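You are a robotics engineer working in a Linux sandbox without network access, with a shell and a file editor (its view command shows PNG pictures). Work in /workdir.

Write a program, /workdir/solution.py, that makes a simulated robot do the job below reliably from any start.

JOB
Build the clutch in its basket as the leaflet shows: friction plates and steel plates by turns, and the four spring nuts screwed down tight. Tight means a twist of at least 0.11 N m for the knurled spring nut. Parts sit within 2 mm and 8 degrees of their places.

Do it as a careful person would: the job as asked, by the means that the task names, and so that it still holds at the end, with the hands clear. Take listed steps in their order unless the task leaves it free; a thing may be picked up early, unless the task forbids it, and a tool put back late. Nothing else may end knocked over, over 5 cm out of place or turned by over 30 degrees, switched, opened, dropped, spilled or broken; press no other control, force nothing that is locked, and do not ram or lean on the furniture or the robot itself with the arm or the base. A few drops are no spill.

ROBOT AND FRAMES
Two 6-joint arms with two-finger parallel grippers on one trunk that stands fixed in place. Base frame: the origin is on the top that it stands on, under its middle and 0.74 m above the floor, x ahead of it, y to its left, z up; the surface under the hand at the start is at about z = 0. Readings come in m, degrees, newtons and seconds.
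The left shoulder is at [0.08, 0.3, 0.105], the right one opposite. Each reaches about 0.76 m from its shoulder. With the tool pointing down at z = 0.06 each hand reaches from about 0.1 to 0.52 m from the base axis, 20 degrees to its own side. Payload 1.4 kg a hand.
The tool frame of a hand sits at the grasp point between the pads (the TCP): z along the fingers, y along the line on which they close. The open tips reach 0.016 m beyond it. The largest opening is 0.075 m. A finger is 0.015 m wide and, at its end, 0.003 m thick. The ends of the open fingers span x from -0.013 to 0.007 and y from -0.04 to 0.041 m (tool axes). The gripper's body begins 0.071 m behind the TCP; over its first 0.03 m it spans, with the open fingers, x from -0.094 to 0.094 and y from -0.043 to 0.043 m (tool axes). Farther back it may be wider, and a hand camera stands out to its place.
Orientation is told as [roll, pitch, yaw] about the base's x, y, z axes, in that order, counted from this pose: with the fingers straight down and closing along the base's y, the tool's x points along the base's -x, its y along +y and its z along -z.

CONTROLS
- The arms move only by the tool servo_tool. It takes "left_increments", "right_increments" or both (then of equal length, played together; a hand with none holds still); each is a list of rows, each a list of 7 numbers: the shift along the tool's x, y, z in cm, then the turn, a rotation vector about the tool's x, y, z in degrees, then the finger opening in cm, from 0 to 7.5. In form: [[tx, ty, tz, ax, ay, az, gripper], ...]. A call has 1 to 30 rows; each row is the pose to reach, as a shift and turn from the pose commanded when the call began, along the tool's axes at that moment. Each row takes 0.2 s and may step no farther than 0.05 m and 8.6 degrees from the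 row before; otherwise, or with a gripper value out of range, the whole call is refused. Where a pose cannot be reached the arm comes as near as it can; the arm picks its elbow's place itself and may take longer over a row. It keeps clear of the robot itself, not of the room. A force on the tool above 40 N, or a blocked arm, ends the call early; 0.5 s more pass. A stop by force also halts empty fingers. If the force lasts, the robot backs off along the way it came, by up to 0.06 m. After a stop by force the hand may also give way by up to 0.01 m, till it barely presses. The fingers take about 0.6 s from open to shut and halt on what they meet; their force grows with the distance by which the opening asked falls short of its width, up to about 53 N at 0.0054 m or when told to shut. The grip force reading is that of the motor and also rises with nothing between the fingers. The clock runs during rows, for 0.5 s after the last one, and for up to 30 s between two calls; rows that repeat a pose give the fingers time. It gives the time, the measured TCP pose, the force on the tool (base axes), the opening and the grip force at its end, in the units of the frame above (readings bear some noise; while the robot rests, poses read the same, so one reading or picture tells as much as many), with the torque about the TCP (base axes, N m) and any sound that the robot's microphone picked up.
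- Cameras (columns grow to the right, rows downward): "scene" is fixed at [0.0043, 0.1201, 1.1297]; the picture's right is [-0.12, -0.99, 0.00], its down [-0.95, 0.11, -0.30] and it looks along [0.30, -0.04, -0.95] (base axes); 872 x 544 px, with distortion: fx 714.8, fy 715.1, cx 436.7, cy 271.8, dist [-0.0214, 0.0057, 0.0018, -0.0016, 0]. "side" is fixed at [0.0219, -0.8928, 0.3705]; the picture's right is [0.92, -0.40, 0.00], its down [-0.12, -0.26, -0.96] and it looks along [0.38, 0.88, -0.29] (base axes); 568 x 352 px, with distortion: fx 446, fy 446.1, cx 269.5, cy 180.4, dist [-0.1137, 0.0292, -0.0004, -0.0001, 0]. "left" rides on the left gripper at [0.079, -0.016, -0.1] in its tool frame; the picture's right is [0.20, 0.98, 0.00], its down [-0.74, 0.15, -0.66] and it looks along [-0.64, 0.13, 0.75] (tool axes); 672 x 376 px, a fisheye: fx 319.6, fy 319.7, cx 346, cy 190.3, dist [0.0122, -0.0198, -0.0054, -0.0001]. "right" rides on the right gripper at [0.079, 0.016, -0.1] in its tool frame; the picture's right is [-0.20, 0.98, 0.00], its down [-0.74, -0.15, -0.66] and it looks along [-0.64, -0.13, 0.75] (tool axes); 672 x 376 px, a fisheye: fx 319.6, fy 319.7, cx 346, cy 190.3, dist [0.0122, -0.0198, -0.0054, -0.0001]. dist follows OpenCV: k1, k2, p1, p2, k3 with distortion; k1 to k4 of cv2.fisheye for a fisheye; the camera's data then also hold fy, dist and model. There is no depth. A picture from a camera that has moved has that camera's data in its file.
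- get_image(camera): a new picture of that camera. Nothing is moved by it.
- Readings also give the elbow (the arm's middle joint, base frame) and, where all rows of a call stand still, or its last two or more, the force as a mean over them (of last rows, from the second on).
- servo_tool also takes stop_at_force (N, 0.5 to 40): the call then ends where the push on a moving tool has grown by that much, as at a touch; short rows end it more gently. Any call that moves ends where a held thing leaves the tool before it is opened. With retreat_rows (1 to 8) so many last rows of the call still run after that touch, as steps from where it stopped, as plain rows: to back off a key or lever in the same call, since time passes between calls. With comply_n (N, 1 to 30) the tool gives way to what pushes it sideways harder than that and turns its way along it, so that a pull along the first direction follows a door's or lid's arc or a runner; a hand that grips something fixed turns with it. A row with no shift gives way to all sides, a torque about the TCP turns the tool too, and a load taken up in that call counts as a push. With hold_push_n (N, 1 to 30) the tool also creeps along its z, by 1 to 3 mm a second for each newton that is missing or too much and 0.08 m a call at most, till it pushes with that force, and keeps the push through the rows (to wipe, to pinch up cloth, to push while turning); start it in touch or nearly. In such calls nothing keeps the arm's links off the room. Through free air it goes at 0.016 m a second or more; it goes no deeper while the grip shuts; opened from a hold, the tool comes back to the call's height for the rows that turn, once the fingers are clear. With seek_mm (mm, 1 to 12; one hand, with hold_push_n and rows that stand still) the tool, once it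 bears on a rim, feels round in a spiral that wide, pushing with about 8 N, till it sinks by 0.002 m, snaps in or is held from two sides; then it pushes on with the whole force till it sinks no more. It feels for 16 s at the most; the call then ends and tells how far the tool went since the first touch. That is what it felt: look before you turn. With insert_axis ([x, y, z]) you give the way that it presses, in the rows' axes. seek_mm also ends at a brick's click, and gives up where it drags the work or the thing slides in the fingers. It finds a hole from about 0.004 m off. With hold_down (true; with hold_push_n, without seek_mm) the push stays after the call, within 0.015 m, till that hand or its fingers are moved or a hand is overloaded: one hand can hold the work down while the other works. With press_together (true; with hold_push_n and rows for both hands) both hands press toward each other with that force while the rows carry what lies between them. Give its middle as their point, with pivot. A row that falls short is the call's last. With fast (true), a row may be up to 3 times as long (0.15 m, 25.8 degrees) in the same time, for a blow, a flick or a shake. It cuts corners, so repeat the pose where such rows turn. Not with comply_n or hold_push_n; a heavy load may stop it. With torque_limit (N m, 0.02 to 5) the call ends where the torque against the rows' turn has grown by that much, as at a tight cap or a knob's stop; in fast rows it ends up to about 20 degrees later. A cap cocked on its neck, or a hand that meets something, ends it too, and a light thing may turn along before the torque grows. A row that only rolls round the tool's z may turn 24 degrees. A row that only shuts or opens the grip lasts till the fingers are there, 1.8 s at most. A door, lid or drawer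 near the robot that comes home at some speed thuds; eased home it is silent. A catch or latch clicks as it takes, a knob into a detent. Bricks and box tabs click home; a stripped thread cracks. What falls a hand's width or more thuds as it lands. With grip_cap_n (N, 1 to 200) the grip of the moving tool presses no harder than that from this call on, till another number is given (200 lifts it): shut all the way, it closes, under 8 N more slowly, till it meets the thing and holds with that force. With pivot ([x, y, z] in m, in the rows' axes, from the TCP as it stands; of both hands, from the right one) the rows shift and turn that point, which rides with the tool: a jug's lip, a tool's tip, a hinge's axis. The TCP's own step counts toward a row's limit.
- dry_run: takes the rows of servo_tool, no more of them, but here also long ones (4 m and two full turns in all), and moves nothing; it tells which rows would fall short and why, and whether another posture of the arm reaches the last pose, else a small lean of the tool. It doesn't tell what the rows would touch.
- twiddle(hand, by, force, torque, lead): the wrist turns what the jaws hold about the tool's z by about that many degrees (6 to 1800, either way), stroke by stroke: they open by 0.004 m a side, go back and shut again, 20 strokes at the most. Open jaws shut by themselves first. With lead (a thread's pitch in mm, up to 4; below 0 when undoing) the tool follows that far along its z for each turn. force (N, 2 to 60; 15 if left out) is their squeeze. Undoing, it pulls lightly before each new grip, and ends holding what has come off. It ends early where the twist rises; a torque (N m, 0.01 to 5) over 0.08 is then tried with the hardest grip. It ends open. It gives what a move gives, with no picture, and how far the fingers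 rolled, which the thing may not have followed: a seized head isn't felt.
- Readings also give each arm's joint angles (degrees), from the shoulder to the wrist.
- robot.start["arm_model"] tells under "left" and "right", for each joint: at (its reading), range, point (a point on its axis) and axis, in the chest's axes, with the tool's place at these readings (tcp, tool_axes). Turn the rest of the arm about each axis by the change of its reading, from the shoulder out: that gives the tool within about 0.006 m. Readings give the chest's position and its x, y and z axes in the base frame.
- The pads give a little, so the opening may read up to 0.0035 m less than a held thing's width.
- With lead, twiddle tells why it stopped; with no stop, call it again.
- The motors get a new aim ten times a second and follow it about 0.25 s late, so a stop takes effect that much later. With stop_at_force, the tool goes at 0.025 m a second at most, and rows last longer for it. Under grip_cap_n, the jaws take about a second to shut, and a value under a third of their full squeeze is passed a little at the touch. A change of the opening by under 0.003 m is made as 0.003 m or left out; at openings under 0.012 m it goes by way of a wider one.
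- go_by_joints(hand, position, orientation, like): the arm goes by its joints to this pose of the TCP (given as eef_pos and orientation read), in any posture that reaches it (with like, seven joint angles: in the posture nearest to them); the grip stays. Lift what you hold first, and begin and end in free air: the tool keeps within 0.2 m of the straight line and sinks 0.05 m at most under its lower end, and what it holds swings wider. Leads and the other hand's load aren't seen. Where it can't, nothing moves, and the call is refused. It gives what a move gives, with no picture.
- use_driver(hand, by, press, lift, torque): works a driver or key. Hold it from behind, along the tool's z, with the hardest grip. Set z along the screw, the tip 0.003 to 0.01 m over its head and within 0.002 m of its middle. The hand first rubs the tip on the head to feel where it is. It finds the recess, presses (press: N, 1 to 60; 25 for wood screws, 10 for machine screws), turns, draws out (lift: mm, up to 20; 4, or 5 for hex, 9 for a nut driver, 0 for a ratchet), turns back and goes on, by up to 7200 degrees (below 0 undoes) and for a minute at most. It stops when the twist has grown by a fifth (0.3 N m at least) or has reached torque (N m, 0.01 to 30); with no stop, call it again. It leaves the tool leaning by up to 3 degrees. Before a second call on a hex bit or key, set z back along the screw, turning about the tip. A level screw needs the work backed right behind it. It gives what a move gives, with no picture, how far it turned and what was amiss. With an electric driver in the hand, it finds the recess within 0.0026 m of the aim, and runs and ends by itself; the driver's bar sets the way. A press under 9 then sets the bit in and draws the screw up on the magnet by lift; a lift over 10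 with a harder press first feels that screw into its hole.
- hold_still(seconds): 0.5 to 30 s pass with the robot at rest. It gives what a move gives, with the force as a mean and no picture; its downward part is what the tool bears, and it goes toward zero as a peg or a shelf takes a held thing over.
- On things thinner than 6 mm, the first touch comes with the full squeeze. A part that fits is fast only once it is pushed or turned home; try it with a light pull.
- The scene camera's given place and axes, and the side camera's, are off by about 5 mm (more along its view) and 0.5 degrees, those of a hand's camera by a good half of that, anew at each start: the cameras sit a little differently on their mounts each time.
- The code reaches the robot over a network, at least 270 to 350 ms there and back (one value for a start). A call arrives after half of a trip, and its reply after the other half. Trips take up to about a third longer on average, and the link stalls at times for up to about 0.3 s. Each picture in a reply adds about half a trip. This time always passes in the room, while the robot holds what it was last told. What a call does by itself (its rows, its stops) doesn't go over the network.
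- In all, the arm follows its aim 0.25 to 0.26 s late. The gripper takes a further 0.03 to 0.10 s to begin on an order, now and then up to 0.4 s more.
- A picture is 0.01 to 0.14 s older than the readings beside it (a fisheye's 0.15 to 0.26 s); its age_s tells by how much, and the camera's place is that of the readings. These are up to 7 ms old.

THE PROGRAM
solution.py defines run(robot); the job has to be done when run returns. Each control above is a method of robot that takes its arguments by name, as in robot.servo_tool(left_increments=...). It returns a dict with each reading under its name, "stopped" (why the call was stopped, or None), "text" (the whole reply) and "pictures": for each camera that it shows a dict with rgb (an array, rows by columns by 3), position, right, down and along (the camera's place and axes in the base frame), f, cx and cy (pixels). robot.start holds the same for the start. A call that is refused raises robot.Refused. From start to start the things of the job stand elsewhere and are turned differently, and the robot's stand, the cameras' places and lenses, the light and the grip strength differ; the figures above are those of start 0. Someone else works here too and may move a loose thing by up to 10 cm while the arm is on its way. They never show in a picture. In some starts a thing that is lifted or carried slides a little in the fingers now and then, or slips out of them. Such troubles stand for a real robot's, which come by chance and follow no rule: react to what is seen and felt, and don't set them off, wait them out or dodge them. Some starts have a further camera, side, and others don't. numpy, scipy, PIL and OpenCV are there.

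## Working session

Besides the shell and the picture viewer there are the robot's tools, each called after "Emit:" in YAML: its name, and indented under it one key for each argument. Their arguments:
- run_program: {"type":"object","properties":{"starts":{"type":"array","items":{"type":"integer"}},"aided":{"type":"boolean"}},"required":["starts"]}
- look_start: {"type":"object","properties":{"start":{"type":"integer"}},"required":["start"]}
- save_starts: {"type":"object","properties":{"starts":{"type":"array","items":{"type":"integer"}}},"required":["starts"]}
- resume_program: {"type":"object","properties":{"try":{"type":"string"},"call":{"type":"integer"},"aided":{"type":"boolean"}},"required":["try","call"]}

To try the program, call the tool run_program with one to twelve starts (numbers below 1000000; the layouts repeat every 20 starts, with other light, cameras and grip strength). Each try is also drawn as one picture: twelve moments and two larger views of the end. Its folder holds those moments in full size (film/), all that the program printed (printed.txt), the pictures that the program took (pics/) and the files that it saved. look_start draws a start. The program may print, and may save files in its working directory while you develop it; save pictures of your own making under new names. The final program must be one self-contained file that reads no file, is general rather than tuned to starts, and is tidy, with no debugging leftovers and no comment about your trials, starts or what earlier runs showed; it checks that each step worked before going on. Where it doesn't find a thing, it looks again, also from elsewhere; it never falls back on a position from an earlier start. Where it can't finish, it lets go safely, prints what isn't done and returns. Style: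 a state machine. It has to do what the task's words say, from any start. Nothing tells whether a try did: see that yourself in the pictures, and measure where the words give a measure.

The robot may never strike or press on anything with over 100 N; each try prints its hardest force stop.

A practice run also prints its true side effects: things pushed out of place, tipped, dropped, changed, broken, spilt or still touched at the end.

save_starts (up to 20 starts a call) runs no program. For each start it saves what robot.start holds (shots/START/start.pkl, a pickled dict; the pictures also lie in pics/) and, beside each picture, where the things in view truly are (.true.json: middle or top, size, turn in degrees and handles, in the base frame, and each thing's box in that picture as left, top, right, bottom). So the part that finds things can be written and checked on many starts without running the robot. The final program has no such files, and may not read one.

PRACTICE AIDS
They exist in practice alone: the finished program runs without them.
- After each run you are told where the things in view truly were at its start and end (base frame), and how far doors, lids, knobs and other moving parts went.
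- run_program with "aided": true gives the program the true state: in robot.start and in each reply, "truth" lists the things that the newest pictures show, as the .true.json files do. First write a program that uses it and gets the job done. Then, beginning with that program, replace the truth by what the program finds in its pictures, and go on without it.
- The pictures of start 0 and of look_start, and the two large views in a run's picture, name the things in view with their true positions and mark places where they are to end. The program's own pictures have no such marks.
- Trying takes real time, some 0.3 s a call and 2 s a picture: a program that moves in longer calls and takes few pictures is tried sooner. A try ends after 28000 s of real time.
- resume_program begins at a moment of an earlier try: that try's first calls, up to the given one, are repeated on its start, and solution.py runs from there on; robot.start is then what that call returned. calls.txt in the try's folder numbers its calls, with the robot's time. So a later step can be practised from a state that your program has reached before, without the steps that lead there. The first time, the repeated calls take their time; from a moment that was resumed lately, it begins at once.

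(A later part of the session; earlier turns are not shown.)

Emit:
run_program:
  starts: [211,216,210,215,213,209,203,214,217,231,206,207]

```text
start 211: the program ran to its end; ended at 3876 s after 1710 calls; force stops 0; side effects: none; picture: runs/038_start211/film.png
truly, at the start (base frame, m): clutch basket middle [0.257, 0.002, 0.035], turned -89.0 degrees; hub spacer middle [0.131, 0.033, 0.004], turned -16.0 degrees; clutch hub middle [0.41, -0.008, 0.032], turned -90.0 degrees; friction plate middle [0.219, 0.422, 0.019], turned -90.0 degrees; steel plate middle [0.223, -0.25, 0.018], turned -95.0 degrees; friction plate middle [0.218, 0.278, 0.019], turned -90.0 degrees; steel plate middle [0.21, -0.394, 0.018], turned -95.0 degrees; friction plate middle [0.363, 0.421, 0.019], turned -90.0 degrees; steel plate middle [0.366, -0.263, 0.018], turned -95.0 degrees; friction plate middle [0.362, 0.277, 0.019], turned -90.0 degrees; red pressure plate middle [0.414, -0.369, 0.024], turned 89.0 degrees; lifter bearing middle [0.38, -0.169, 0.015], turned 81.0 degrees; lifter pin middle [0.414, -0.472, 0.022], turned 66.0 degrees; clutch spring middle [0.107, 0.175, 0.011], turned -171.0 degrees; clutch spring middle [0.114, 0.094, 0.011], turned -159.0 degrees; clutch spring middle [0.266, 0.18, 0.02], turned -90.0 degrees
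truly, at the end (base frame, m): clutch basket middle [0.257, 0.002, 0.035], turned -89.0 degrees; hub spacer middle [0.257, 0.003, 0.036], turned -12.0 degrees; clutch hub middle [0.257, 0.002, 0.072], turned 90.0 degrees; friction plate middle [0.257, 0.002, 0.056], turned 92.0 degrees; steel plate middle [0.257, 0.002, 0.059], turned -180.0 degrees; friction plate middle [0.257, 0.002, 0.061], turned 92.0 degrees; steel plate middle [0.257, 0.002, 0.053], turned -180.0 degrees; friction plate middle [0.257, 0.002, 0.051], turned -88.0 degrees; steel plate middle [0.257, 0.002, 0.048], turned -180.0 degrees; friction plate middle [0.257, 0.002, 0.046], turned -88.0 degrees; red pressure plate middle [0.257, 0.002, 0.075], turned -180.0 degrees; lifter bearing middle [0.257, 0.002, 0.087], turned 107.0 degrees; lifter pin middle [0.257, 0.002, 0.093], turned 138.0 degrees; clutch spring middle [0.277, 0.023, 0.082], turned 121.0 degrees; clutch spring middle [0.277, -0.019, 0.082], turned 169.0 degrees; clutch spring middle [0.236, -0.018, 0.082], turned -150.0 degrees
pick: the fingers missed the bearing
pick: the right arm stopped short: stopped in row 4 (right hand): the held thing left the tool; the commanded pose is now the measured one
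The clutch is built and its four nuts are tight.
t 3876 cpu 304

start 216: the program ran to its end; ended at 3502 s after 1545 calls; force stops 0; side effects: none; picture: runs/038_start216/film.png
truly, at the start (base frame, m): clutch basket middle [0.265, 0.075, 0.035], turned -93.0 degrees; hub spacer middle [0.133, 0.243, 0.004], turned -18.0 degrees; clutch hub middle [0.463, 0.088, 0.032], turned -90.0 degrees; friction plate middle [0.283, 0.44, 0.019], turned -90.0 degrees; steel plate middle [0.262, -0.211, 0.018], turned -86.0 degrees; friction plate middle [0.283, 0.296, 0.019], turned -90.0 degrees; steel plate middle [0.271, -0.355, 0.018], turned -86.0 degrees; friction plate middle [0.427, 0.44, 0.019], turned -90.0 degrees; steel plate middle [0.406, -0.202, 0.018], turned -86.0 degrees; friction plate middle [0.427, 0.296, 0.019], turned -90.0 degrees; red pressure plate middle [0.388, -0.367, 0.028], turned -143.0 degrees; lifter bearing middle [0.612, -0.221, 0.006], turned -106.0 degrees; lifter pin middle [0.46, -0.09, 0.022], turned -33.0 degrees; clutch spring middle [0.057, 0.1, 0.011], turned -20.0 degrees; clutch spring middle [0.158, 0.177, 0.011], turned 81.0 degrees; clutch spring middle [0.341, 0.188, 0.02], turned 17.0 degrees
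truly, at the end (base frame, m): clutch basket middle [0.265, 0.075, 0.035], turned -93.0 degrees; clutch hub middle [0.265, 0.074, 0.072], turned -94.0 degrees; friction plate middle [0.265, 0.074, 0.051], turned -93.0 degrees; steel plate middle [0.265, 0.074, 0.048], turned 177.0 degrees; friction plate middle [0.265, 0.075, 0.046], turned -93.0 degrees; steel plate middle [0.265, 0.074, 0.053], turned -3.0 degrees; friction plate middle [0.265, 0.074, 0.061], turned -93.0 degrees; steel plate middle [0.265, 0.074, 0.059], turned -3.0 degrees; friction plate middle [0.265, 0.074, 0.056], turned -93.0 degrees; red pressure plate middle [0.265, 0.074, 0.075], turned -3.0 degrees; lifter bearing middle [0.265, 0.074, 0.087], turned -84.0 degrees; lifter pin middle [0.264, 0.074, 0.093], turned -20.0 degrees; clutch spring middle [0.284, 0.053, 0.082], turned 117.0 degrees; clutch spring middle [0.286, 0.093, 0.082], turned 106.0 degrees; clutch spring middle [0.246, 0.096, 0.082], turned 25.0 degrees; clutch spring middle [0.244, 0.055, 0.082], turned -120.0 degrees
The clutch is built and its four nuts are tight.
t 3502 cpu 208

start 210: the program ran to its end; ended at 3558 s after 1626 calls; force stops 0; side effects: none; picture: runs/038_start210/film.png
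truly, at the start (base frame, m): clutch basket middle [0.278, 0.067, 0.035], turned 9.0 degrees; hub spacer middle [0.454, 0.167, 0.004], turned -80.0 degrees; clutch hub middle [0.462, 0.055, 0.032], turned -93.0 degrees; friction plate middle [0.282, 0.492, 0.019], turned -97.0 degrees; steel plate middle [0.283, -0.177, 0.018], turned -90.0 degrees; friction plate middle [0.265, 0.349, 0.019], turned -97.0 degrees; steel plate middle [0.283, -0.321, 0.018], turned -90.0 degrees; friction plate middle [0.425, 0.475, 0.019], turned -97.0 degrees; steel plate middle [0.427, -0.177, 0.018], turned -90.0 degrees; friction plate middle [0.408, 0.332, 0.019], turned -97.0 degrees; red pressure plate middle [0.436, -0.366, 0.026], turned -142.0 degrees; lifter bearing middle [0.563, -0.236, 0.006], turned 7.0 degrees; lifter pin middle [0.449, -0.262, 0.022], turned 27.0 degrees; clutch spring middle [0.166, 0.251, 0.008], turned -99.0 degrees; clutch spring middle [0.256, 0.251, 0.02], turned -97.0 degrees; clutch spring middle [0.302, 0.246, 0.02], turned -97.0 degrees
truly, at the end (base frame, m): clutch basket middle [0.278, 0.067, 0.035], turned 9.0 degrees; hub spacer middle [0.277, 0.067, 0.036], turned 50.0 degrees; clutch hub middle [0.277, 0.067, 0.072], turned 96.0 degrees; friction plate middle [0.277, 0.067, 0.046], turned -171.0 degrees; steel plate middle [0.278, 0.067, 0.048], turned 98.0 degrees; friction plate middle [0.277, 0.067, 0.051], turned 9.0 degrees; steel plate middle [0.278, 0.067, 0.053], turned 98.0 degrees; friction plate middle [0.277, 0.067, 0.061], turned -171.0 degrees; steel plate middle [0.278, 0.067, 0.059], turned 98.0 degrees; friction plate middle [0.278, 0.067, 0.056], turned -171.0 degrees; red pressure plate middle [0.278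, 0.067, 0.075], turned -83.0 degrees; lifter bearing middle [0.278, 0.067, 0.087], turned -173.0 degrees; lifter pin middle [0.278, 0.067, 0.093], turned 149.0 degrees; clutch spring middle [0.3, 0.049, 0.082], turned -53.0 degrees; clutch spring middle [0.26, 0.044, 0.082], turned -144.0 degrees; clutch spring middle [0.295, 0.09, 0.082], turned -143.0 degrees
The clutch is built and its four nuts are tight.
t 3557 cpu 181

start 215: the program ran to its end; ended at 3701 s after 1630 calls; force stops 0; side effects: none; picture: runs/038_start215/film.png
truly, at the start (base frame, m): clutch basket middle [0.286, 0.057, 0.035], turned -91.0 degrees; hub spacer middle [0.642, 0.358, 0.004], turned -69.0 degrees; clutch hub middle [0.464, 0.096, 0.032], turned -95.0 degrees; friction plate middle [0.283, 0.44, 0.019], turned -90.0 degrees; steel plate middle [0.283, -0.177, 0.018], turned -90.0 degrees; friction plate middle [0.283, 0.296, 0.019], turned -90.0 degrees; steel plate middle [0.283, -0.321, 0.018], turned -90.0 degrees; friction plate middle [0.427, 0.44, 0.019], turned -90.0 degrees; steel plate middle [0.427, -0.177, 0.018], turned -90.0 degrees; friction plate middle [0.427, 0.296, 0.019], turned -90.0 degrees; red pressure plate middle [0.429, -0.274, 0.03], turned 0.0 degrees; lifter bearing middle [0.545, -0.29, 0.006], turned -133.0 degrees; lifter pin middle [0.442, -0.024, 0.013], turned 81.0 degrees; clutch spring middle [0.074, 0.163, 0.011], turned 112.0 degrees; clutch spring middle [0.286, 0.198, 0.02], turned -90.0 degrees; clutch spring middle [0.332, 0.198, 0.02], turned -90.0 degrees
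truly, at the end (base frame, m): clutch basket middle [0.286, 0.057, 0.035], turned -91.0 degrees; clutch hub middle [0.286, 0.057, 0.072], turned -95.0 degrees; friction plate middle [0.286, 0.057, 0.046], turned -92.0 degrees; steel plate middle [0.286, 0.057, 0.048], turned 177.0 degrees; friction plate middle [0.286, 0.057, 0.051], turned -92.0 degrees; steel plate middle [0.286, 0.057, 0.053], turned 177.0 degrees; friction plate middle [0.286, 0.057, 0.061], turned -92.0 degrees; steel plate middle [0.286, 0.057, 0.059], turned 176.0 degrees; friction plate middle [0.286, 0.057, 0.056], turned -92.0 degrees; red pressure plate middle [0.286, 0.057, 0.075], turned -4.0 degrees; lifter bearing middle [0.285, 0.057, 0.087], turned 62.0 degrees; lifter pin middle [0.285, 0.056, 0.093], turned 63.0 degrees; clutch spring middle [0.308, 0.076, 0.082], turned 57.0 degrees; clutch spring middle [0.267, 0.079, 0.082], turned 178.0 degrees; clutch spring middle [0.304, 0.035, 0.082], turned -125.0 degrees; knurled spring nut middle [0.308, 0.075, 0.101], turned 87.0 degrees
lower: the spacer slipped out
pick: the right arm stopped short: stopped in row 8 (right hand): the held thing left the tool; the commanded pose is now the measured one
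The clutch is built and its four nuts are tight.
t 3700 cpu 193

start 213: the program ran to its end; ended at 3862 s after 1784 calls; force stops 0; side effects: none; picture: runs/038_start213/film.png
truly, at the start (base frame, m): clutch basket middle [0.324, 0.012, 0.035], turned -91.0 degrees; hub spacer middle [0.476, 0.125, 0.012], turned -148.0 degrees; clutch hub middle [0.47, 0.01, 0.032], turned -90.0 degrees; friction plate middle [0.295, 0.404, 0.019], turned -93.0 degrees; steel plate middle [0.249, -0.218, 0.018], turned -88.0 degrees; friction plate middle [0.287, 0.26, 0.019], turned -93.0 degrees; steel plate middle [0.253, -0.362, 0.018], turned -88.0 degrees; friction plate middle [0.439, 0.396, 0.019], turned -93.0 degrees; steel plate middle [0.393, -0.214, 0.018], turned -88.0 degrees; friction plate middle [0.431, 0.253, 0.019], turned -93.0 degrees; red pressure plate middle [0.397, -0.358, 0.029], turned -88.0 degrees; lifter bearing middle [0.172, -0.124, 0.012], turned 113.0 degrees; lifter pin middle [0.496, -0.075, 0.013], turned 129.0 degrees; clutch spring middle [0.172, 0.134, 0.011], turned -158.0 degrees; clutch spring middle [0.21, 0.05, 0.011], turned -81.0 degrees; clutch spring middle [0.331, 0.16, 0.02], turned -93.0 degrees
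truly, at the end (base frame, m): clutch basket middle [0.324, 0.012, 0.035], turned -91.0 degrees; hub spacer middle [0.323, 0.012, 0.036], turned -172.0 degrees; clutch hub middle [0.324, 0.012, 0.072], turned -94.0 degrees; friction plate middle [0.324, 0.011, 0.051], turned -91.0 degrees; steel plate middle [0.324, 0.012, 0.053], turned 178.0 degrees; friction plate middle [0.324, 0.011, 0.046], turned -91.0 degrees; steel plate middle [0.324, 0.012, 0.059], turned 178.0 degrees; friction plate middle [0.324, 0.011, 0.061], turned -91.0 degrees; steel plate middle [0.324, 0.012, 0.048], turned 178.0 degrees; friction plate middle [0.324, 0.011, 0.056], turned -91.0 degrees; red pressure plate middle [0.324, 0.012, 0.075], turned -3.0 degrees; lifter bearing middle [0.324, 0.012, 0.087], turned -36.0 degrees; lifter pin middle [0.324, 0.011, 0.093], turned 18.0 degrees; clutch spring middle [0.343, -0.01, 0.082], turned 148.0 degrees; clutch spring middle [0.304, 0.033, 0.082], turned -63.0 degrees; clutch spring middle [0.302, -0.008, 0.082], turned 27.0 degrees
pick: the left arm stopped short: out of reach or blocked
screw: the nut is not on its stud
The clutch is built and its four nuts are tight.
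t 3862 cpu 218

start 209: the program ran to its end; ended at 3716 s after 1682 calls; force stops 0; side effects: none; picture: runs/038_start209/film.png
truly, at the start (base frame, m): clutch basket middle [0.291, 0.058, 0.035], turned -90.0 degrees; hub spacer middle [0.444, 0.143, 0.004], turned 94.0 degrees; clutch hub middle [0.47, 0.06, 0.032], turned -90.0 degrees; friction plate middle [0.283, 0.44, 0.019], turned -90.0 degrees; steel plate middle [0.282, -0.212, 0.018], turned -94.0 degrees; friction plate middle [0.283, 0.296, 0.019], turned -90.0 degrees; steel plate middle [0.273, -0.356, 0.018], turned -94.0 degrees; friction plate middle [0.427, 0.44, 0.019], turned -90.0 degrees; steel plate middle [0.426, -0.223, 0.018], turned -94.0 degrees; friction plate middle [0.427, 0.296, 0.019], turned -90.0 degrees; red pressure plate middle [0.478, -0.355, 0.026], turned 179.0 degrees; lifter bearing middle [0.393, -0.368, 0.015], turned -8.0 degrees; lifter pin middle [0.492, -0.02, 0.013], turned -160.0 degrees; clutch spring middle [0.199, 0.249, 0.011], turned -32.0 degrees; clutch spring middle [0.278, 0.152, 0.008], turned -178.0 degrees; clutch spring middle [0.182, 0.11, 0.011], turned 22.0 degrees
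truly, at the end (base frame, m): clutch basket middle [0.291, 0.058, 0.035], turned -90.0 degrees; clutch hub middle [0.291, 0.057, 0.072], turned -93.0 degrees; friction plate middle [0.291, 0.057, 0.046], turned -90.0 degrees; steel plate middle [0.291, 0.057, 0.048], turned 179.0 degrees; friction plate middle [0.291, 0.057, 0.051], turned -90.0 degrees; steel plate middle [0.291, 0.057, 0.053], turned 179.0 degrees; friction plate middle [0.291, 0.057, 0.061], turned -90.0 degrees; steel plate middle [0.291, 0.057, 0.059], turned 179.0 degrees; friction plate middle [0.291, 0.057, 0.056], turned -90.0 degrees; red pressure plate middle [0.291, 0.057, 0.075], turned -91.0 degrees; lifter bearing middle [0.291, 0.057, 0.087], turned -100.0 degrees; lifter pin middle [0.291, 0.057, 0.093], turned -139.0 degrees; clutch spring middle [0.313, 0.076, 0.082], turned 132.0 degrees; clutch spring middle [0.27, 0.037, 0.082], turned -61.0 degrees; clutch spring middle [0.271, 0.078, 0.082], turned -62.0 degrees; clutch spring middle [0.31, 0.036, 0.082], turned 90.0 degrees
inspect: no bearing at [ 388. -371.   14.]
The clutch is built and its four nuts are tight.
t 3716 cpu 183

start 203: the program ran to its end; ended at 4265 s after 1966 calls; force stops 0; side effects: none; picture: runs/038_start203/film.png
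truly, at the start (base frame, m): clutch basket middle [0.324, -0.036, 0.035], turned -90.0 degrees; hub spacer middle [0.643, 0.227, 0.004], turned -5.0 degrees; clutch hub middle [0.469, -0.047, 0.032], turned -90.0 degrees; friction plate middle [0.284, 0.342, 0.019], turned -95.0 degrees; steel plate middle [0.285, -0.268, 0.018], turned -94.0 degrees; friction plate middle [0.271, 0.199, 0.019], turned -95.0 degrees; steel plate middle [0.274, -0.412, 0.018], turned -94.0 degrees; friction plate middle [0.427, 0.33, 0.019], turned -95.0 degrees; steel plate middle [0.429, -0.279, 0.018], turned -94.0 degrees; friction plate middle [0.415, 0.186, 0.019], turned -95.0 degrees; red pressure plate middle [0.417, -0.395, 0.029], turned 165.0 degrees; lifter bearing middle [0.127, -0.2, 0.006], turned 16.0 degrees; lifter pin middle [0.199, -0.112, 0.013], turned 38.0 degrees; clutch spring middle [0.128, 0.171, 0.011], turned 22.0 degrees; clutch spring middle [0.276, 0.087, 0.02], turned 83.0 degrees; clutch spring middle [0.324, 0.081, 0.02], turned 72.0 degrees
truly, at the end (base frame, m): clutch basket middle [0.324, -0.035, 0.035], turned -90.0 degrees; clutch hub middle [0.324, -0.035, 0.072], turned 86.0 degrees; friction plate middle [0.324, -0.036, 0.051], turned 91.0 degrees; steel plate middle [0.324, -0.036, 0.053], turned 176.0 degrees; friction plate middle [0.324, -0.035, 0.046], turned 91.0 degrees; steel plate middle [0.324, -0.036, 0.048], turned 177.0 degrees; friction plate middle [0.324, -0.036, 0.056], turned -89.0 degrees; steel plate middle [0.324, -0.036, 0.059], turned 177.0 degrees; friction plate middle [0.324, -0.036, 0.061], turned -149.0 degrees; red pressure plate middle [0.325, -0.035, 0.075], turned -4.0 degrees; lifter bearing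 middle [0.325, -0.036, 0.087], turned 30.0 degrees; lifter pin middle [0.325, -0.036, 0.093], turned 7.0 degrees; clutch spring middle [0.346, -0.017, 0.082], turned 56.0 degrees; clutch spring middle [0.306, -0.014, 0.082], turned -95.0 degrees; clutch spring middle [0.303, -0.054, 0.082], turned -38.0 degrees; clutch spring middle [0.343, -0.057, 0.082], turned -120.0 degrees
pick: the spacer is not where it was
align: the left arm stopped short: stopped in row 22 (left hand): the held thing left the tool; the commanded pose is now the measured one
align: the spring could not be lined up
The clutch is built and its four nuts are tight.
t 4265 cpu 239

start 214: the program ran to its end; ended at 3644 s after 1612 calls; force stops 0; side effects: none; picture: runs/038_start214/film.png
truly, at the start (base frame, m): clutch basket middle [0.265, 0.013, 0.035], turned -91.0 degrees; hub spacer middle [0.405, 0.102, 0.004], turned -121.0 degrees; clutch hub middle [0.42, 0.01, 0.032], turned -90.0 degrees; friction plate middle [0.253, 0.396, 0.019], turned -91.0 degrees; steel plate middle [0.229, -0.255, 0.018], turned -87.0 degrees; friction plate middle [0.25, 0.252, 0.019], turned -91.0 degrees; steel plate middle [0.238, -0.399, 0.018], turned -87.0 degrees; friction plate middle [0.397, 0.392, 0.019], turned -91.0 degrees; steel plate middle [0.373, -0.247, 0.018], turned -87.0 degrees; friction plate middle [0.394, 0.248, 0.019], turned -91.0 degrees; red pressure plate middle [0.418, -0.365, 0.027], turned -52.0 degrees; lifter bearing middle [0.433, -0.115, 0.012], turned 175.0 degrees; lifter pin middle [0.39, -0.081, 0.013], turned 159.0 degrees; clutch spring middle [0.105, 0.101, 0.011], turned -25.0 degrees; clutch spring middle [0.264, 0.129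, 0.02], turned -68.0 degrees; clutch spring middle [0.296, 0.152, 0.02], turned -91.0 degrees
truly, at the end (base frame, m): clutch basket middle [0.265, 0.013, 0.035], turned -91.0 degrees; hub spacer middle [0.264, 0.013, 0.036], turned 0.0 degrees; clutch hub middle [0.265, 0.013, 0.072], turned 86.0 degrees; friction plate middle [0.265, 0.013, 0.046], turned -152.0 degrees; friction plate middle [0.265, 0.013, 0.056], turned 88.0 degrees; steel plate middle [0.265, 0.013, 0.053], turned 178.0 degrees; friction plate middle [0.265, 0.013, 0.061], turned -92.0 degrees; steel plate middle [0.265, 0.013, 0.048], turned 178.0 degrees; friction plate middle [0.265, 0.013, 0.051], turned -92.0 degrees; red pressure plate middle [0.265, 0.013, 0.075], turned -2.0 degrees; lifter bearing middle [0.265, 0.013, 0.087], turned -150.0 degrees; lifter pin middle [0.265, 0.013, 0.093], turned 171.0 degrees; clutch spring middle [0.286, 0.032, 0.082], turned 57.0 degrees; clutch spring middle [0.246, 0.034, 0.082], turned -92.0 degrees; clutch spring middle [0.243, -0.005, 0.082], turned -128.0 degrees; clutch spring middle [0.284, -0.008, 0.082], turned 87.0 degrees
align: the left arm stopped short: stopped in row 20 (left hand): the held thing left the tool; the commanded pose is now the measured one
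align: the right arm stopped short: stopped in row 11 (right hand): the held thing left the tool; the commanded pose is now the measured one
pick: the left arm stopped short: stopped in row 7 (left hand): the held thing left the tool; the commanded pose is now the measured one
The clutch is built and its four nuts are tight.
t 3644 cpu 197

start 217: the program ran to its end; ended at 3917 s after 1730 calls; force stops 0; side effects: none; picture: runs/038_start217/film.png
truly, at the start (base frame, m): clutch basket middle [0.31, 0.06, 0.035], turned -90.0 degrees; hub spacer middle [0.616, 0.347, 0.004], turned -36.0 degrees; clutch hub middle [0.464, 0.073, 0.032], turned -88.0 degrees; friction plate middle [0.278, 0.476, 0.019], turned -95.0 degrees; steel plate middle [0.283, -0.177, 0.018], turned -90.0 degrees; friction plate middle [0.267, 0.332, 0.019], turned -95.0 degrees; steel plate middle [0.283, -0.321, 0.018], turned -90.0 degrees; friction plate middle [0.422, 0.464, 0.019], turned -95.0 degrees; steel plate middle [0.427, -0.177, 0.018], turned -90.0 degrees; friction plate middle [0.41, 0.321, 0.019], turned -95.0 degrees; red pressure plate middle [0.402, -0.327, 0.029], turned 95.0 degrees; lifter bearing middle [0.476, -0.025, 0.006], turned -118.0 degrees; lifter pin middle [0.24, -0.08, 0.022], turned 171.0 degrees; clutch spring middle [0.06, 0.093, 0.011], turned -147.0 degrees; clutch spring middle [0.247, 0.19, 0.008], turned 175.0 degrees; clutch spring middle [0.308, 0.231, 0.02], turned -95.0 degrees
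truly, at the end (base frame, m): clutch basket middle [0.31, 0.06, 0.035], turned -90.0 degrees; clutch hub middle [0.31, 0.06, 0.072], turned -94.0 degrees; friction plate middle [0.31, 0.06, 0.046], turned -91.0 degrees; steel plate middle [0.31, 0.06, 0.048], turned 178.0 degrees; friction plate middle [0.31, 0.06, 0.056], turned 89.0 degrees; steel plate middle [0.31, 0.06, 0.053], turned -2.0 degrees; friction plate middle [0.31, 0.06, 0.061], turned -91.0 degrees; steel plate middle [0.31, 0.06, 0.059], turned 178.0 degrees; friction plate middle [0.31, 0.06, 0.051], turned -91.0 degrees; red pressure plate middle [0.31, 0.06, 0.075], turned -92.0 degrees; lifter bearing middle [0.31, 0.059, 0.087], turned 39.0 degrees; lifter pin middle [0.31, 0.059, 0.093], turned -167.0 degrees; clutch spring middle [0.329, 0.039, 0.082], turned -5.0 degrees; clutch spring middle [0.331, 0.079, 0.082], turned 167.0 degrees; clutch spring middle [0.291, 0.081, 0.082], turned 179.0 degrees; clutch spring middle [0.289, 0.041, 0.082], turned 75.0 degrees
lower: the pin does not go in
The clutch is built and its four nuts are tight.
t 3917 cpu 202

start 231: the program ran to its end; ended at 3863 s after 1625 calls; force stops 0; side effects: none; picture: runs/038_start231/film.png
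truly, at the start (base frame, m): clutch basket middle [0.257, 0.002, 0.035], turned -89.0 degrees; hub spacer middle [0.131, 0.033, 0.004], turned -16.0 degrees; clutch hub middle [0.41, -0.008, 0.032], turned -90.0 degrees; friction plate middle [0.219, 0.422, 0.019], turned -90.0 degrees; steel plate middle [0.223, -0.25, 0.018], turned -95.0 degrees; friction plate middle [0.218, 0.278, 0.019], turned -90.0 degrees; steel plate middle [0.21, -0.394, 0.018], turned -95.0 degrees; friction plate middle [0.363, 0.421, 0.019], turned -90.0 degrees; steel plate middle [0.366, -0.263, 0.018], turned -95.0 degrees; friction plate middle [0.362, 0.277, 0.019], turned -90.0 degrees; red pressure plate middle [0.414, -0.369, 0.024], turned 89.0 degrees; lifter bearing middle [0.38, -0.169, 0.015], turned 81.0 degrees; lifter pin middle [0.414, -0.472, 0.022], turned 66.0 degrees; clutch spring middle [0.107, 0.175, 0.011], turned -171.0 degrees; clutch spring middle [0.114, 0.094, 0.011], turned -159.0 degrees; clutch spring middle [0.266, 0.18, 0.02], turned -90.0 degrees
truly, at the end (base frame, m): clutch basket middle [0.257, 0.002, 0.035], turned -89.0 degrees; hub spacer middle [0.257, 0.003, 0.036], turned -77.0 degrees; clutch hub middle [0.257, 0.002, 0.072], turned 89.0 degrees; friction plate middle [0.257, 0.002, 0.061], turned 92.0 degrees; steel plate middle [0.257, 0.002, 0.059], turned 179.0 degrees; friction plate middle [0.257, 0.002, 0.056], turned 92.0 degrees; steel plate middle [0.257, 0.002, 0.053], turned 179.0 degrees; friction plate middle [0.257, 0.002, 0.051], turned -88.0 degrees; steel plate middle [0.257, 0.002, 0.048], turned 179.0 degrees; friction plate middle [0.257, 0.002, 0.046], turned -88.0 degrees; red pressure plate middle [0.257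, 0.002, 0.075], turned 179.0 degrees; lifter bearing middle [0.257, 0.002, 0.087], turned 111.0 degrees; lifter pin middle [0.257, 0.002, 0.093], turned 145.0 degrees; clutch spring middle [0.277, 0.022, 0.082], turned 118.0 degrees; clutch spring middle [0.277, -0.019, 0.082], turned 173.0 degrees; clutch spring middle [0.237, 0.023, 0.082], turned -121.0 degrees
The clutch is built and its four nuts are tight.
t 3863 cpu 286

start 206: the program ran to its end; ended at 4233 s after 1902 calls; force stops 0; side effects: none; picture: runs/038_start206/film.png
truly, at the start (base frame, m): clutch basket middle [0.31, 0.11, 0.035], turned -90.0 degrees; hub spacer middle [0.471, 0.266, 0.01], turned -127.0 degrees; clutch hub middle [0.465, 0.132, 0.032], turned -85.0 degrees; friction plate middle [0.261, 0.506, 0.019], turned -80.0 degrees; steel plate middle [0.292, -0.141, 0.018], turned -89.0 degrees; friction plate middle [0.287, 0.365, 0.019], turned -80.0 degrees; steel plate middle [0.293, -0.285, 0.018], turned -89.0 degrees; friction plate middle [0.403, 0.532, 0.019], turned -80.0 degrees; steel plate middle [0.436, -0.14, 0.018], turned -89.0 degrees; friction plate middle [0.429, 0.391, 0.019], turned -80.0 degrees; red pressure plate middle [0.467, -0.255, 0.027], turned -26.0 degrees; lifter bearing middle [0.481, 0.021, 0.006], turned 171.0 degrees; lifter pin middle [0.182, 0.085, 0.013], turned -66.0 degrees; clutch spring middle [0.135, 0.172, 0.011], turned 159.0 degrees; clutch spring middle [0.328, 0.229, 0.008], turned -169.0 degrees; clutch spring middle [0.376, 0.238, 0.008], turned 10.0 degrees
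truly, at the end (base frame, m): clutch basket middle [0.31, 0.11, 0.035], turned -90.0 degrees; hub spacer middle [0.31, 0.11, 0.036], turned -124.0 degrees; clutch hub middle [0.31, 0.11, 0.072], turned 86.0 degrees; friction plate middle [0.31, 0.11, 0.046], turned 91.0 degrees; steel plate middle [0.31, 0.11, 0.053], turned -2.0 degrees; friction plate middle [0.31, 0.11, 0.051], turned -89.0 degrees; steel plate middle [0.31, 0.11, 0.048], turned 178.0 degrees; friction plate middle [0.31, 0.11, 0.061], turned -89.0 degrees; steel plate middle [0.31, 0.11, 0.059], turned 178.0 degrees; friction plate middle [0.31, 0.11, 0.056], turned -89.0 degrees; red pressure plate middle [0.31, 0.11, 0.075], turned -2.0 degrees; lifter bearing middle [0.31, 0.109, 0.087], turned 23.0 degrees; lifter pin middle [0.31, 0.109, 0.093], turned -37.0 degrees; clutch spring middle [0.331, 0.13, 0.082], turned 177.0 degrees; clutch spring middle [0.291, 0.131, 0.082], turned 9.0 degrees; clutch spring middle [0.33, 0.089, 0.082], turned -62.0 degrees
screw: the nut is not on its stud
The clutch is built and its four nuts are tight.
t 4232 cpu 210

start 207: the program ran to its end; ended at 3604 s after 1622 calls; force stops 0; side effects: none; picture: runs/038_start207/film.png
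truly, at the start (base frame, m): clutch basket middle [0.296, 0.001, 0.035], turned -91.0 degrees; hub spacer middle [0.485, 0.201, 0.013], turned 25.0 degrees; clutch hub middle [0.464, -0.017, 0.032], turned -93.0 degrees; friction plate middle [0.248, 0.417, 0.019], turned -79.0 degrees; steel plate middle [0.284, -0.25, 0.018], turned -84.0 degrees; friction plate middle [0.277, 0.276, 0.019], turned -79.0 degrees; steel plate middle [0.298, -0.393, 0.018], turned -84.0 degrees; friction plate middle [0.389, 0.445, 0.019], turned -79.0 degrees; steel plate middle [0.427, -0.235, 0.018], turned -84.0 degrees; friction plate middle [0.418, 0.304, 0.019], turned -79.0 degrees; red pressure plate middle [0.416, -0.404, 0.027], turned -118.0 degrees; lifter bearing middle [0.415, -0.138, 0.015], turned -84.0 degrees; lifter pin middle [0.22, -0.18, 0.022], turned 106.0 degrees; clutch spring middle [0.118, 0.098, 0.011], turned -165.0 degrees; clutch spring middle [0.313, 0.164, 0.02], turned 89.0 degrees; clutch spring middle [0.344, 0.189, 0.02], turned -79.0 degrees
truly, at the end (base frame, m): clutch basket middle [0.296, 0.001, 0.035], turned -91.0 degrees; hub spacer middle [0.295, 0.001, 0.036], turned -49.0 degrees; clutch hub middle [0.295, 0.001, 0.072], turned -92.0 degrees; friction plate middle [0.295, 0.001, 0.046], turned -90.0 degrees; steel plate middle [0.295, 0.001, 0.053], turned 0.0 degrees; friction plate middle [0.295, 0.001, 0.051], turned -30.0 degrees; steel plate middle [0.295, 0.001, 0.048], turned 0.0 degrees; friction plate middle [0.295, 0.001, 0.061], turned -90.0 degrees; steel plate middle [0.296, 0.001, 0.059], turned 179.0 degrees; friction plate middle [0.295, 0.001, 0.056], turned -90.0 degrees; red pressure plate middle [0.295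, 0.001, 0.075], turned 88.0 degrees; lifter bearing middle [0.295, 0.001, 0.087], turned 159.0 degrees; lifter pin middle [0.295, 0.001, 0.093], turned 81.0 degrees; clutch spring middle [0.315, -0.021, 0.082], turned 43.0 degrees; clutch spring middle [0.275, 0.022, 0.082], turned 81.0 degrees; clutch spring middle [0.275, -0.019, 0.082], turned 52.0 degrees
align: the left arm stopped short: stopped in row 7 (left hand): the held thing left the tool; the commanded pose is now the measured one
pick: the right arm stopped short: stopped in row 6 (right hand): the held thing left the tool; the commanded pose is now the measured one
lower: the bearing does not go in
The clutch is built and its four nuts are tight.
t 3604 cpu 188
```

```bash
cd /workdir && ls runs/038_start211 && ls runs/038_start211/film | head -30 && cp -r src tmp/src_v6
```

```text
calls.txt
film
film.png
moves.txt
pics
printed.txt
solution.py
trace.pkl
trace.txt
00_0s.png
01_101s.png
02_261s.png
03_633s.png
04_915s.png
05_1228s.png
06_1515s.png
07_1710s.png
08_2005s.png
09_2700s.png
10_3194s.png
11_3876s.png
```

View /workdir/runs/038_start203/film.png

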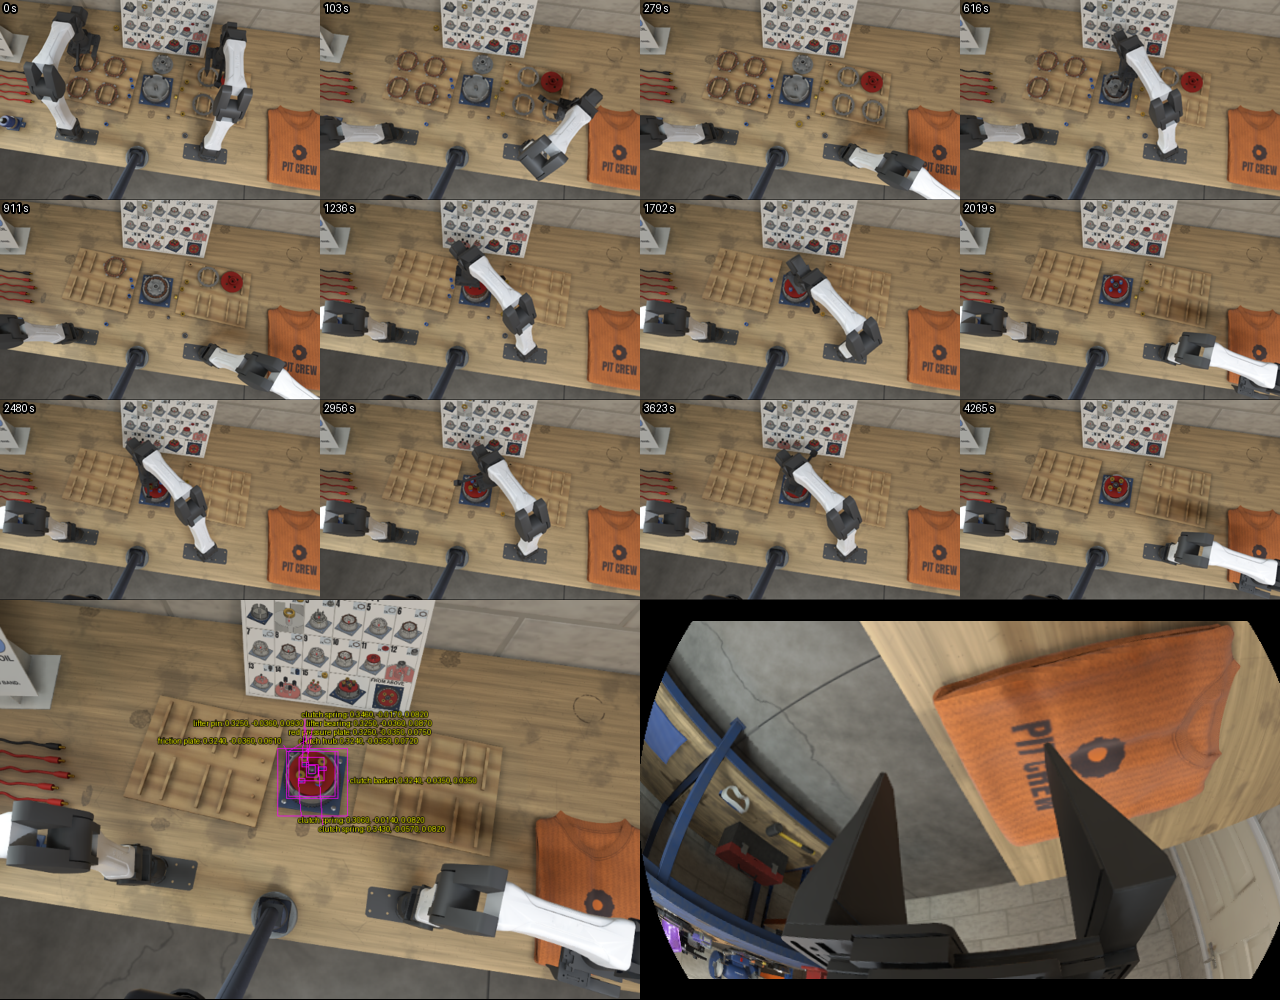

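```bash
cd /workdir && for s in 213 206 217 207 215; do echo "== $s"; grep -n -B7 -A9 TROUBLE runs/038_start$s/trace.txt | cut -c1-190 | tail -22; done
```

```text
== 213
17-    v24 spacer 0.49 at [480.1 115.4  11.7] tilt 31
18-134 t234 plan 
19-    left final cost 1.7 at [480.1 115.4  11.8] tilt 31 lean 16/15 goal z 44 gap 6 held [ 0. -0. 13.] 7s
20-139 t234 pick 
--
915-    v235 basket 0.70 n268 d [-1.   0.3  0.4] [0.1 0.4 0.4]
916-    DUE v235 nut 0.44 n77 [-0.3  0.2 -0.1] [ 0.4 -0.2  0. ] twist -2.0
917-    arrive 1 [ 1.3 -0.   1.5]
918-    turned 1950 stops 0 sweep 150
919-1564 t3333 screw 
920-    v236 basket 0.69 n267 d [-1.1  0.4  0.4] [0.1 0.4 0.3]
921-    DUE v236 nut 0.38 n82 [ 0.1 -0.2 11.3] [-0.1  0.2  0. ] twist -2.0
922:  TROUBLE the nut is not on its stud
923-1565 t3333 recover 
924-1567 t3338 check 
925-    v237 basket 0.71 n304 d [0.7 0.2 0.9] [-0.1 -0.   0.2]
926-    DUE v237 nut 0.60 n79 [-0.3  0.   3.8] [ 0.1 -0.9 -0. ] twist -2.4
927-1571 t3342 reach_nut 
928-1573 t3346 screw 
929-    v238 basket 0.68 n271 d [ 0.2 -0.9 -0.3] [ 0.1  0.4 -0. ]
930-    DUE v238 nut 0.41 n83 [ 0.  -0.3  0.1] [ 0.5 -0.5 -0. ] twist -1.7
931-    arrive 1 [-0.3  0.3 -0.1]
== 206
950-    v239 basket 0.72 n267 d [ 1.  -0.3  0.1] [-0.3  0.  -0.1]
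951-    DUE v239 nut 0.57 n46 [ 0.  -0.   5.4] [ 0.   0.1 -0. ] twist -3.2
952-1600 t3505 release 
953-1602 t3510 reach_nut 
954-1606 t3522 screw 
955-    v240 basket 0.69 n146 d [ 0.7 -0.9 -0.7] [-0.  -0.  -0.2]
956-    DUE v240 nut 0.00 n84 [-0.  -0.2 -0.8] [ 0.   0.2 -0. ] twist -2.7
957:  TROUBLE the nut is not on its stud
958-1607 t3522 recover 
959-1609 t3528 check 
960-    v241 basket 0.73 n176 d [-0.1 -0.9 -1.4] [ 0.2  0.  -0.2]
961-    DUE v241 nut 0.00 n89 [0.  0.1 7.8] [-0.1  0.   0. ] twist -2.4
962-    v242 basket 0.70 n269 d [ 1.3 -1.3 -0.2] [-0.2 -0.1 -0.2]
963-    DUE v242 nut 0.00 n88 [0.  0.1 7.8] [-0.2  0.  -0. ] twist -2.8
964-    v243 basket 0.68 n129 d [ 0.4  0.2 -1.9] [0.4 0.  0.1]
965-    DUE v243 nut 0.00 n85 [-0.   0.   0.6] [ 0.1 -0.1 -0. ] twist -3.2
966-    v241 nut 0.61 at [338.6 145.5  76.8] tilt 1
== 217
370-    v104 basket 0.69 n247 d [ 1.5 -0.2 -0.2] [-0.2 -0.2 -0.1]
371-    v105 basket 0.68 n257 d [ 1.4  0.5 -0.4] [-0.2 -0.   0.1]
372-    v106 basket 0.67 n259 d [ 0.7 -0.7 -0.1] [-0.1  0.  -0.1]
373-    v107 basket 0.69 n258 d [ 0.7 -0.1 -0.3] [-0.1 -0.1 -0.1]
374-    width 13.4 held [-0.7  0.1 14.2]
375-645 t1229 lower 
376-    sink False lag 5.4 of 5.0 calls 4
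377:  TROUBLE the pin does not go in
378-649 t1248 recover 
379-652 t1254 study_load 
380-    v108 pin 0.73 n32 d [0.3 0.  0.3] [-0.2 -0.3  0. ]
381-    v108 pin 0.72 n32 d [ 0.1 -0.   0. ] [-0.3 -0.2 -0. ]
382-    width 13.4 held [-0.5  0.1 13.9]
383-653 t1254 align 
384-    v109 basket 0.69 n249 d [ 2.1  0.2 -0.4] [-0.2 -0.   0.1]
385-    v110 basket 0.69 n261 d [ 1.2  0.1 -0.1] [-0.2 -0.  -0. ]
386-    v111 basket 0.70 n253 d [ 1.  -0.4 -0.2] [-0.2 -0.1 -0.1]
== 207
186-366 t660 plan 
187-    right final cost 0.5 at [ 281.  -249.9   17. ] tilt 0 lean 0/0 goal z 74 gap 6 held [ 0.  45.7 13. ] 1s
188-371 t660 pick 
189-    v61 steel pl 0.68 n225 d [ 1.3 -1.4 -0.6] [-0.2  0.1 -0. ]
--
364-    v99 basket 0.78 n252 d [ 0.3  0.3 -0. ] [-0.2  0.   0. ]
365-    v100 bearing 0.67 n101 d [ 0.3 -0.1  0.5] [-0.1  0.2  0. ]
366-    v100 bearing 0.67 n101 d [ 0.2 -0.   0.3] [-0.2  0.1 -0. ]
367-    v100 basket 0.77 n255 d [0.5 0.4 0.8] [-0.3 -0.1  0.1]
368-    width 24.8 held [ 1.1  0.2 15.1]
369-614 t1140 lower 
370-    sink False lag 6.9 of 5.0 calls 4
371:  TROUBLE the bearing does not go in
372-618 t1158 recover 
373-622 t1174 study_load 
374-    v101 bearing 0.72 n101 d [-0.   0.   0.1] [-0.1 -0.3 -0. ]
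375-    v101 bearing 0.72 n101 d [-0.   0.   0.1] [-0.1 -0.3 -0. ]
376-    width 24.8 held [ 0.7  0.1 15.4]
377-623 t1174 align 
378-    v102 bearing 0.71 n101 d [ 0.3 -0.1  0.4] [-0.   0.5  0. ]
379-    v102 bearing 0.70 n101 d [ 0.2 -0.   0.2] [-0.   0.4 -0. ]
380-    v102 basket 0.76 n243 d [ 2.  -1.   0.1] [-0.3  0.  -0.1]
== 215
37-150 t282 choose hub #2
38-150 t282 inspect 
39-    v29 hub 0.58 n263 d [-0.4 -3.8 -3.1] [-0.1  0.  -0.4]
40-155 t294 plan 
--
286-    v83 pressure 0.71 n240 d [ 0.6  2.9 -3.7] [-0.6  1.2 -0.4]
287-491 t923 plan 
288-    right final cost 0.5 at [ 428.1 -267.    16.6] tilt 7 lean 13/20 goal z 64 gap 6 held [ 3.8 -0.  27. ] 2s
289-496 t923 pick 
290-    v84 pressure 0.75 n273 d [-0.7 -1.7 -0.3] [-0.4 -0.1  0.3]
291-    arrive 1 [ 0.2 -0.2 -0. ]
292-    [504 servo_tool] stopped in row 8 (right hand): the held thing left the tool; the commanded pose is now the measured one | None
293:  TROUBLE the right arm stopped short: stopped in row 8 (right hand): the held thing left the tool; the commanded pose is now the measured one
294-504 t946 recover 
295-508 t954 survey 
296-512 t963 choose pressure plate #10
297-512 t963 inspect 
298-    v86 pressure 0.70 n241 d [ 0.4  2.6 -3.9] [-0.7  1.   0.1]
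299-516 t971 plan 
300-    right final cost 0.7 at [ 425.4 -266.7   16.5] tilt 7 lean 20/20 goal z 64 gap 6 held [ 3.8 -0.  27. ] 2s
301-521 t971 pick 
302-    v87 pressure 0.64 n273 d [ 0.7 -2.  -0.5] [-0.3 -0.7 -0.3]
```

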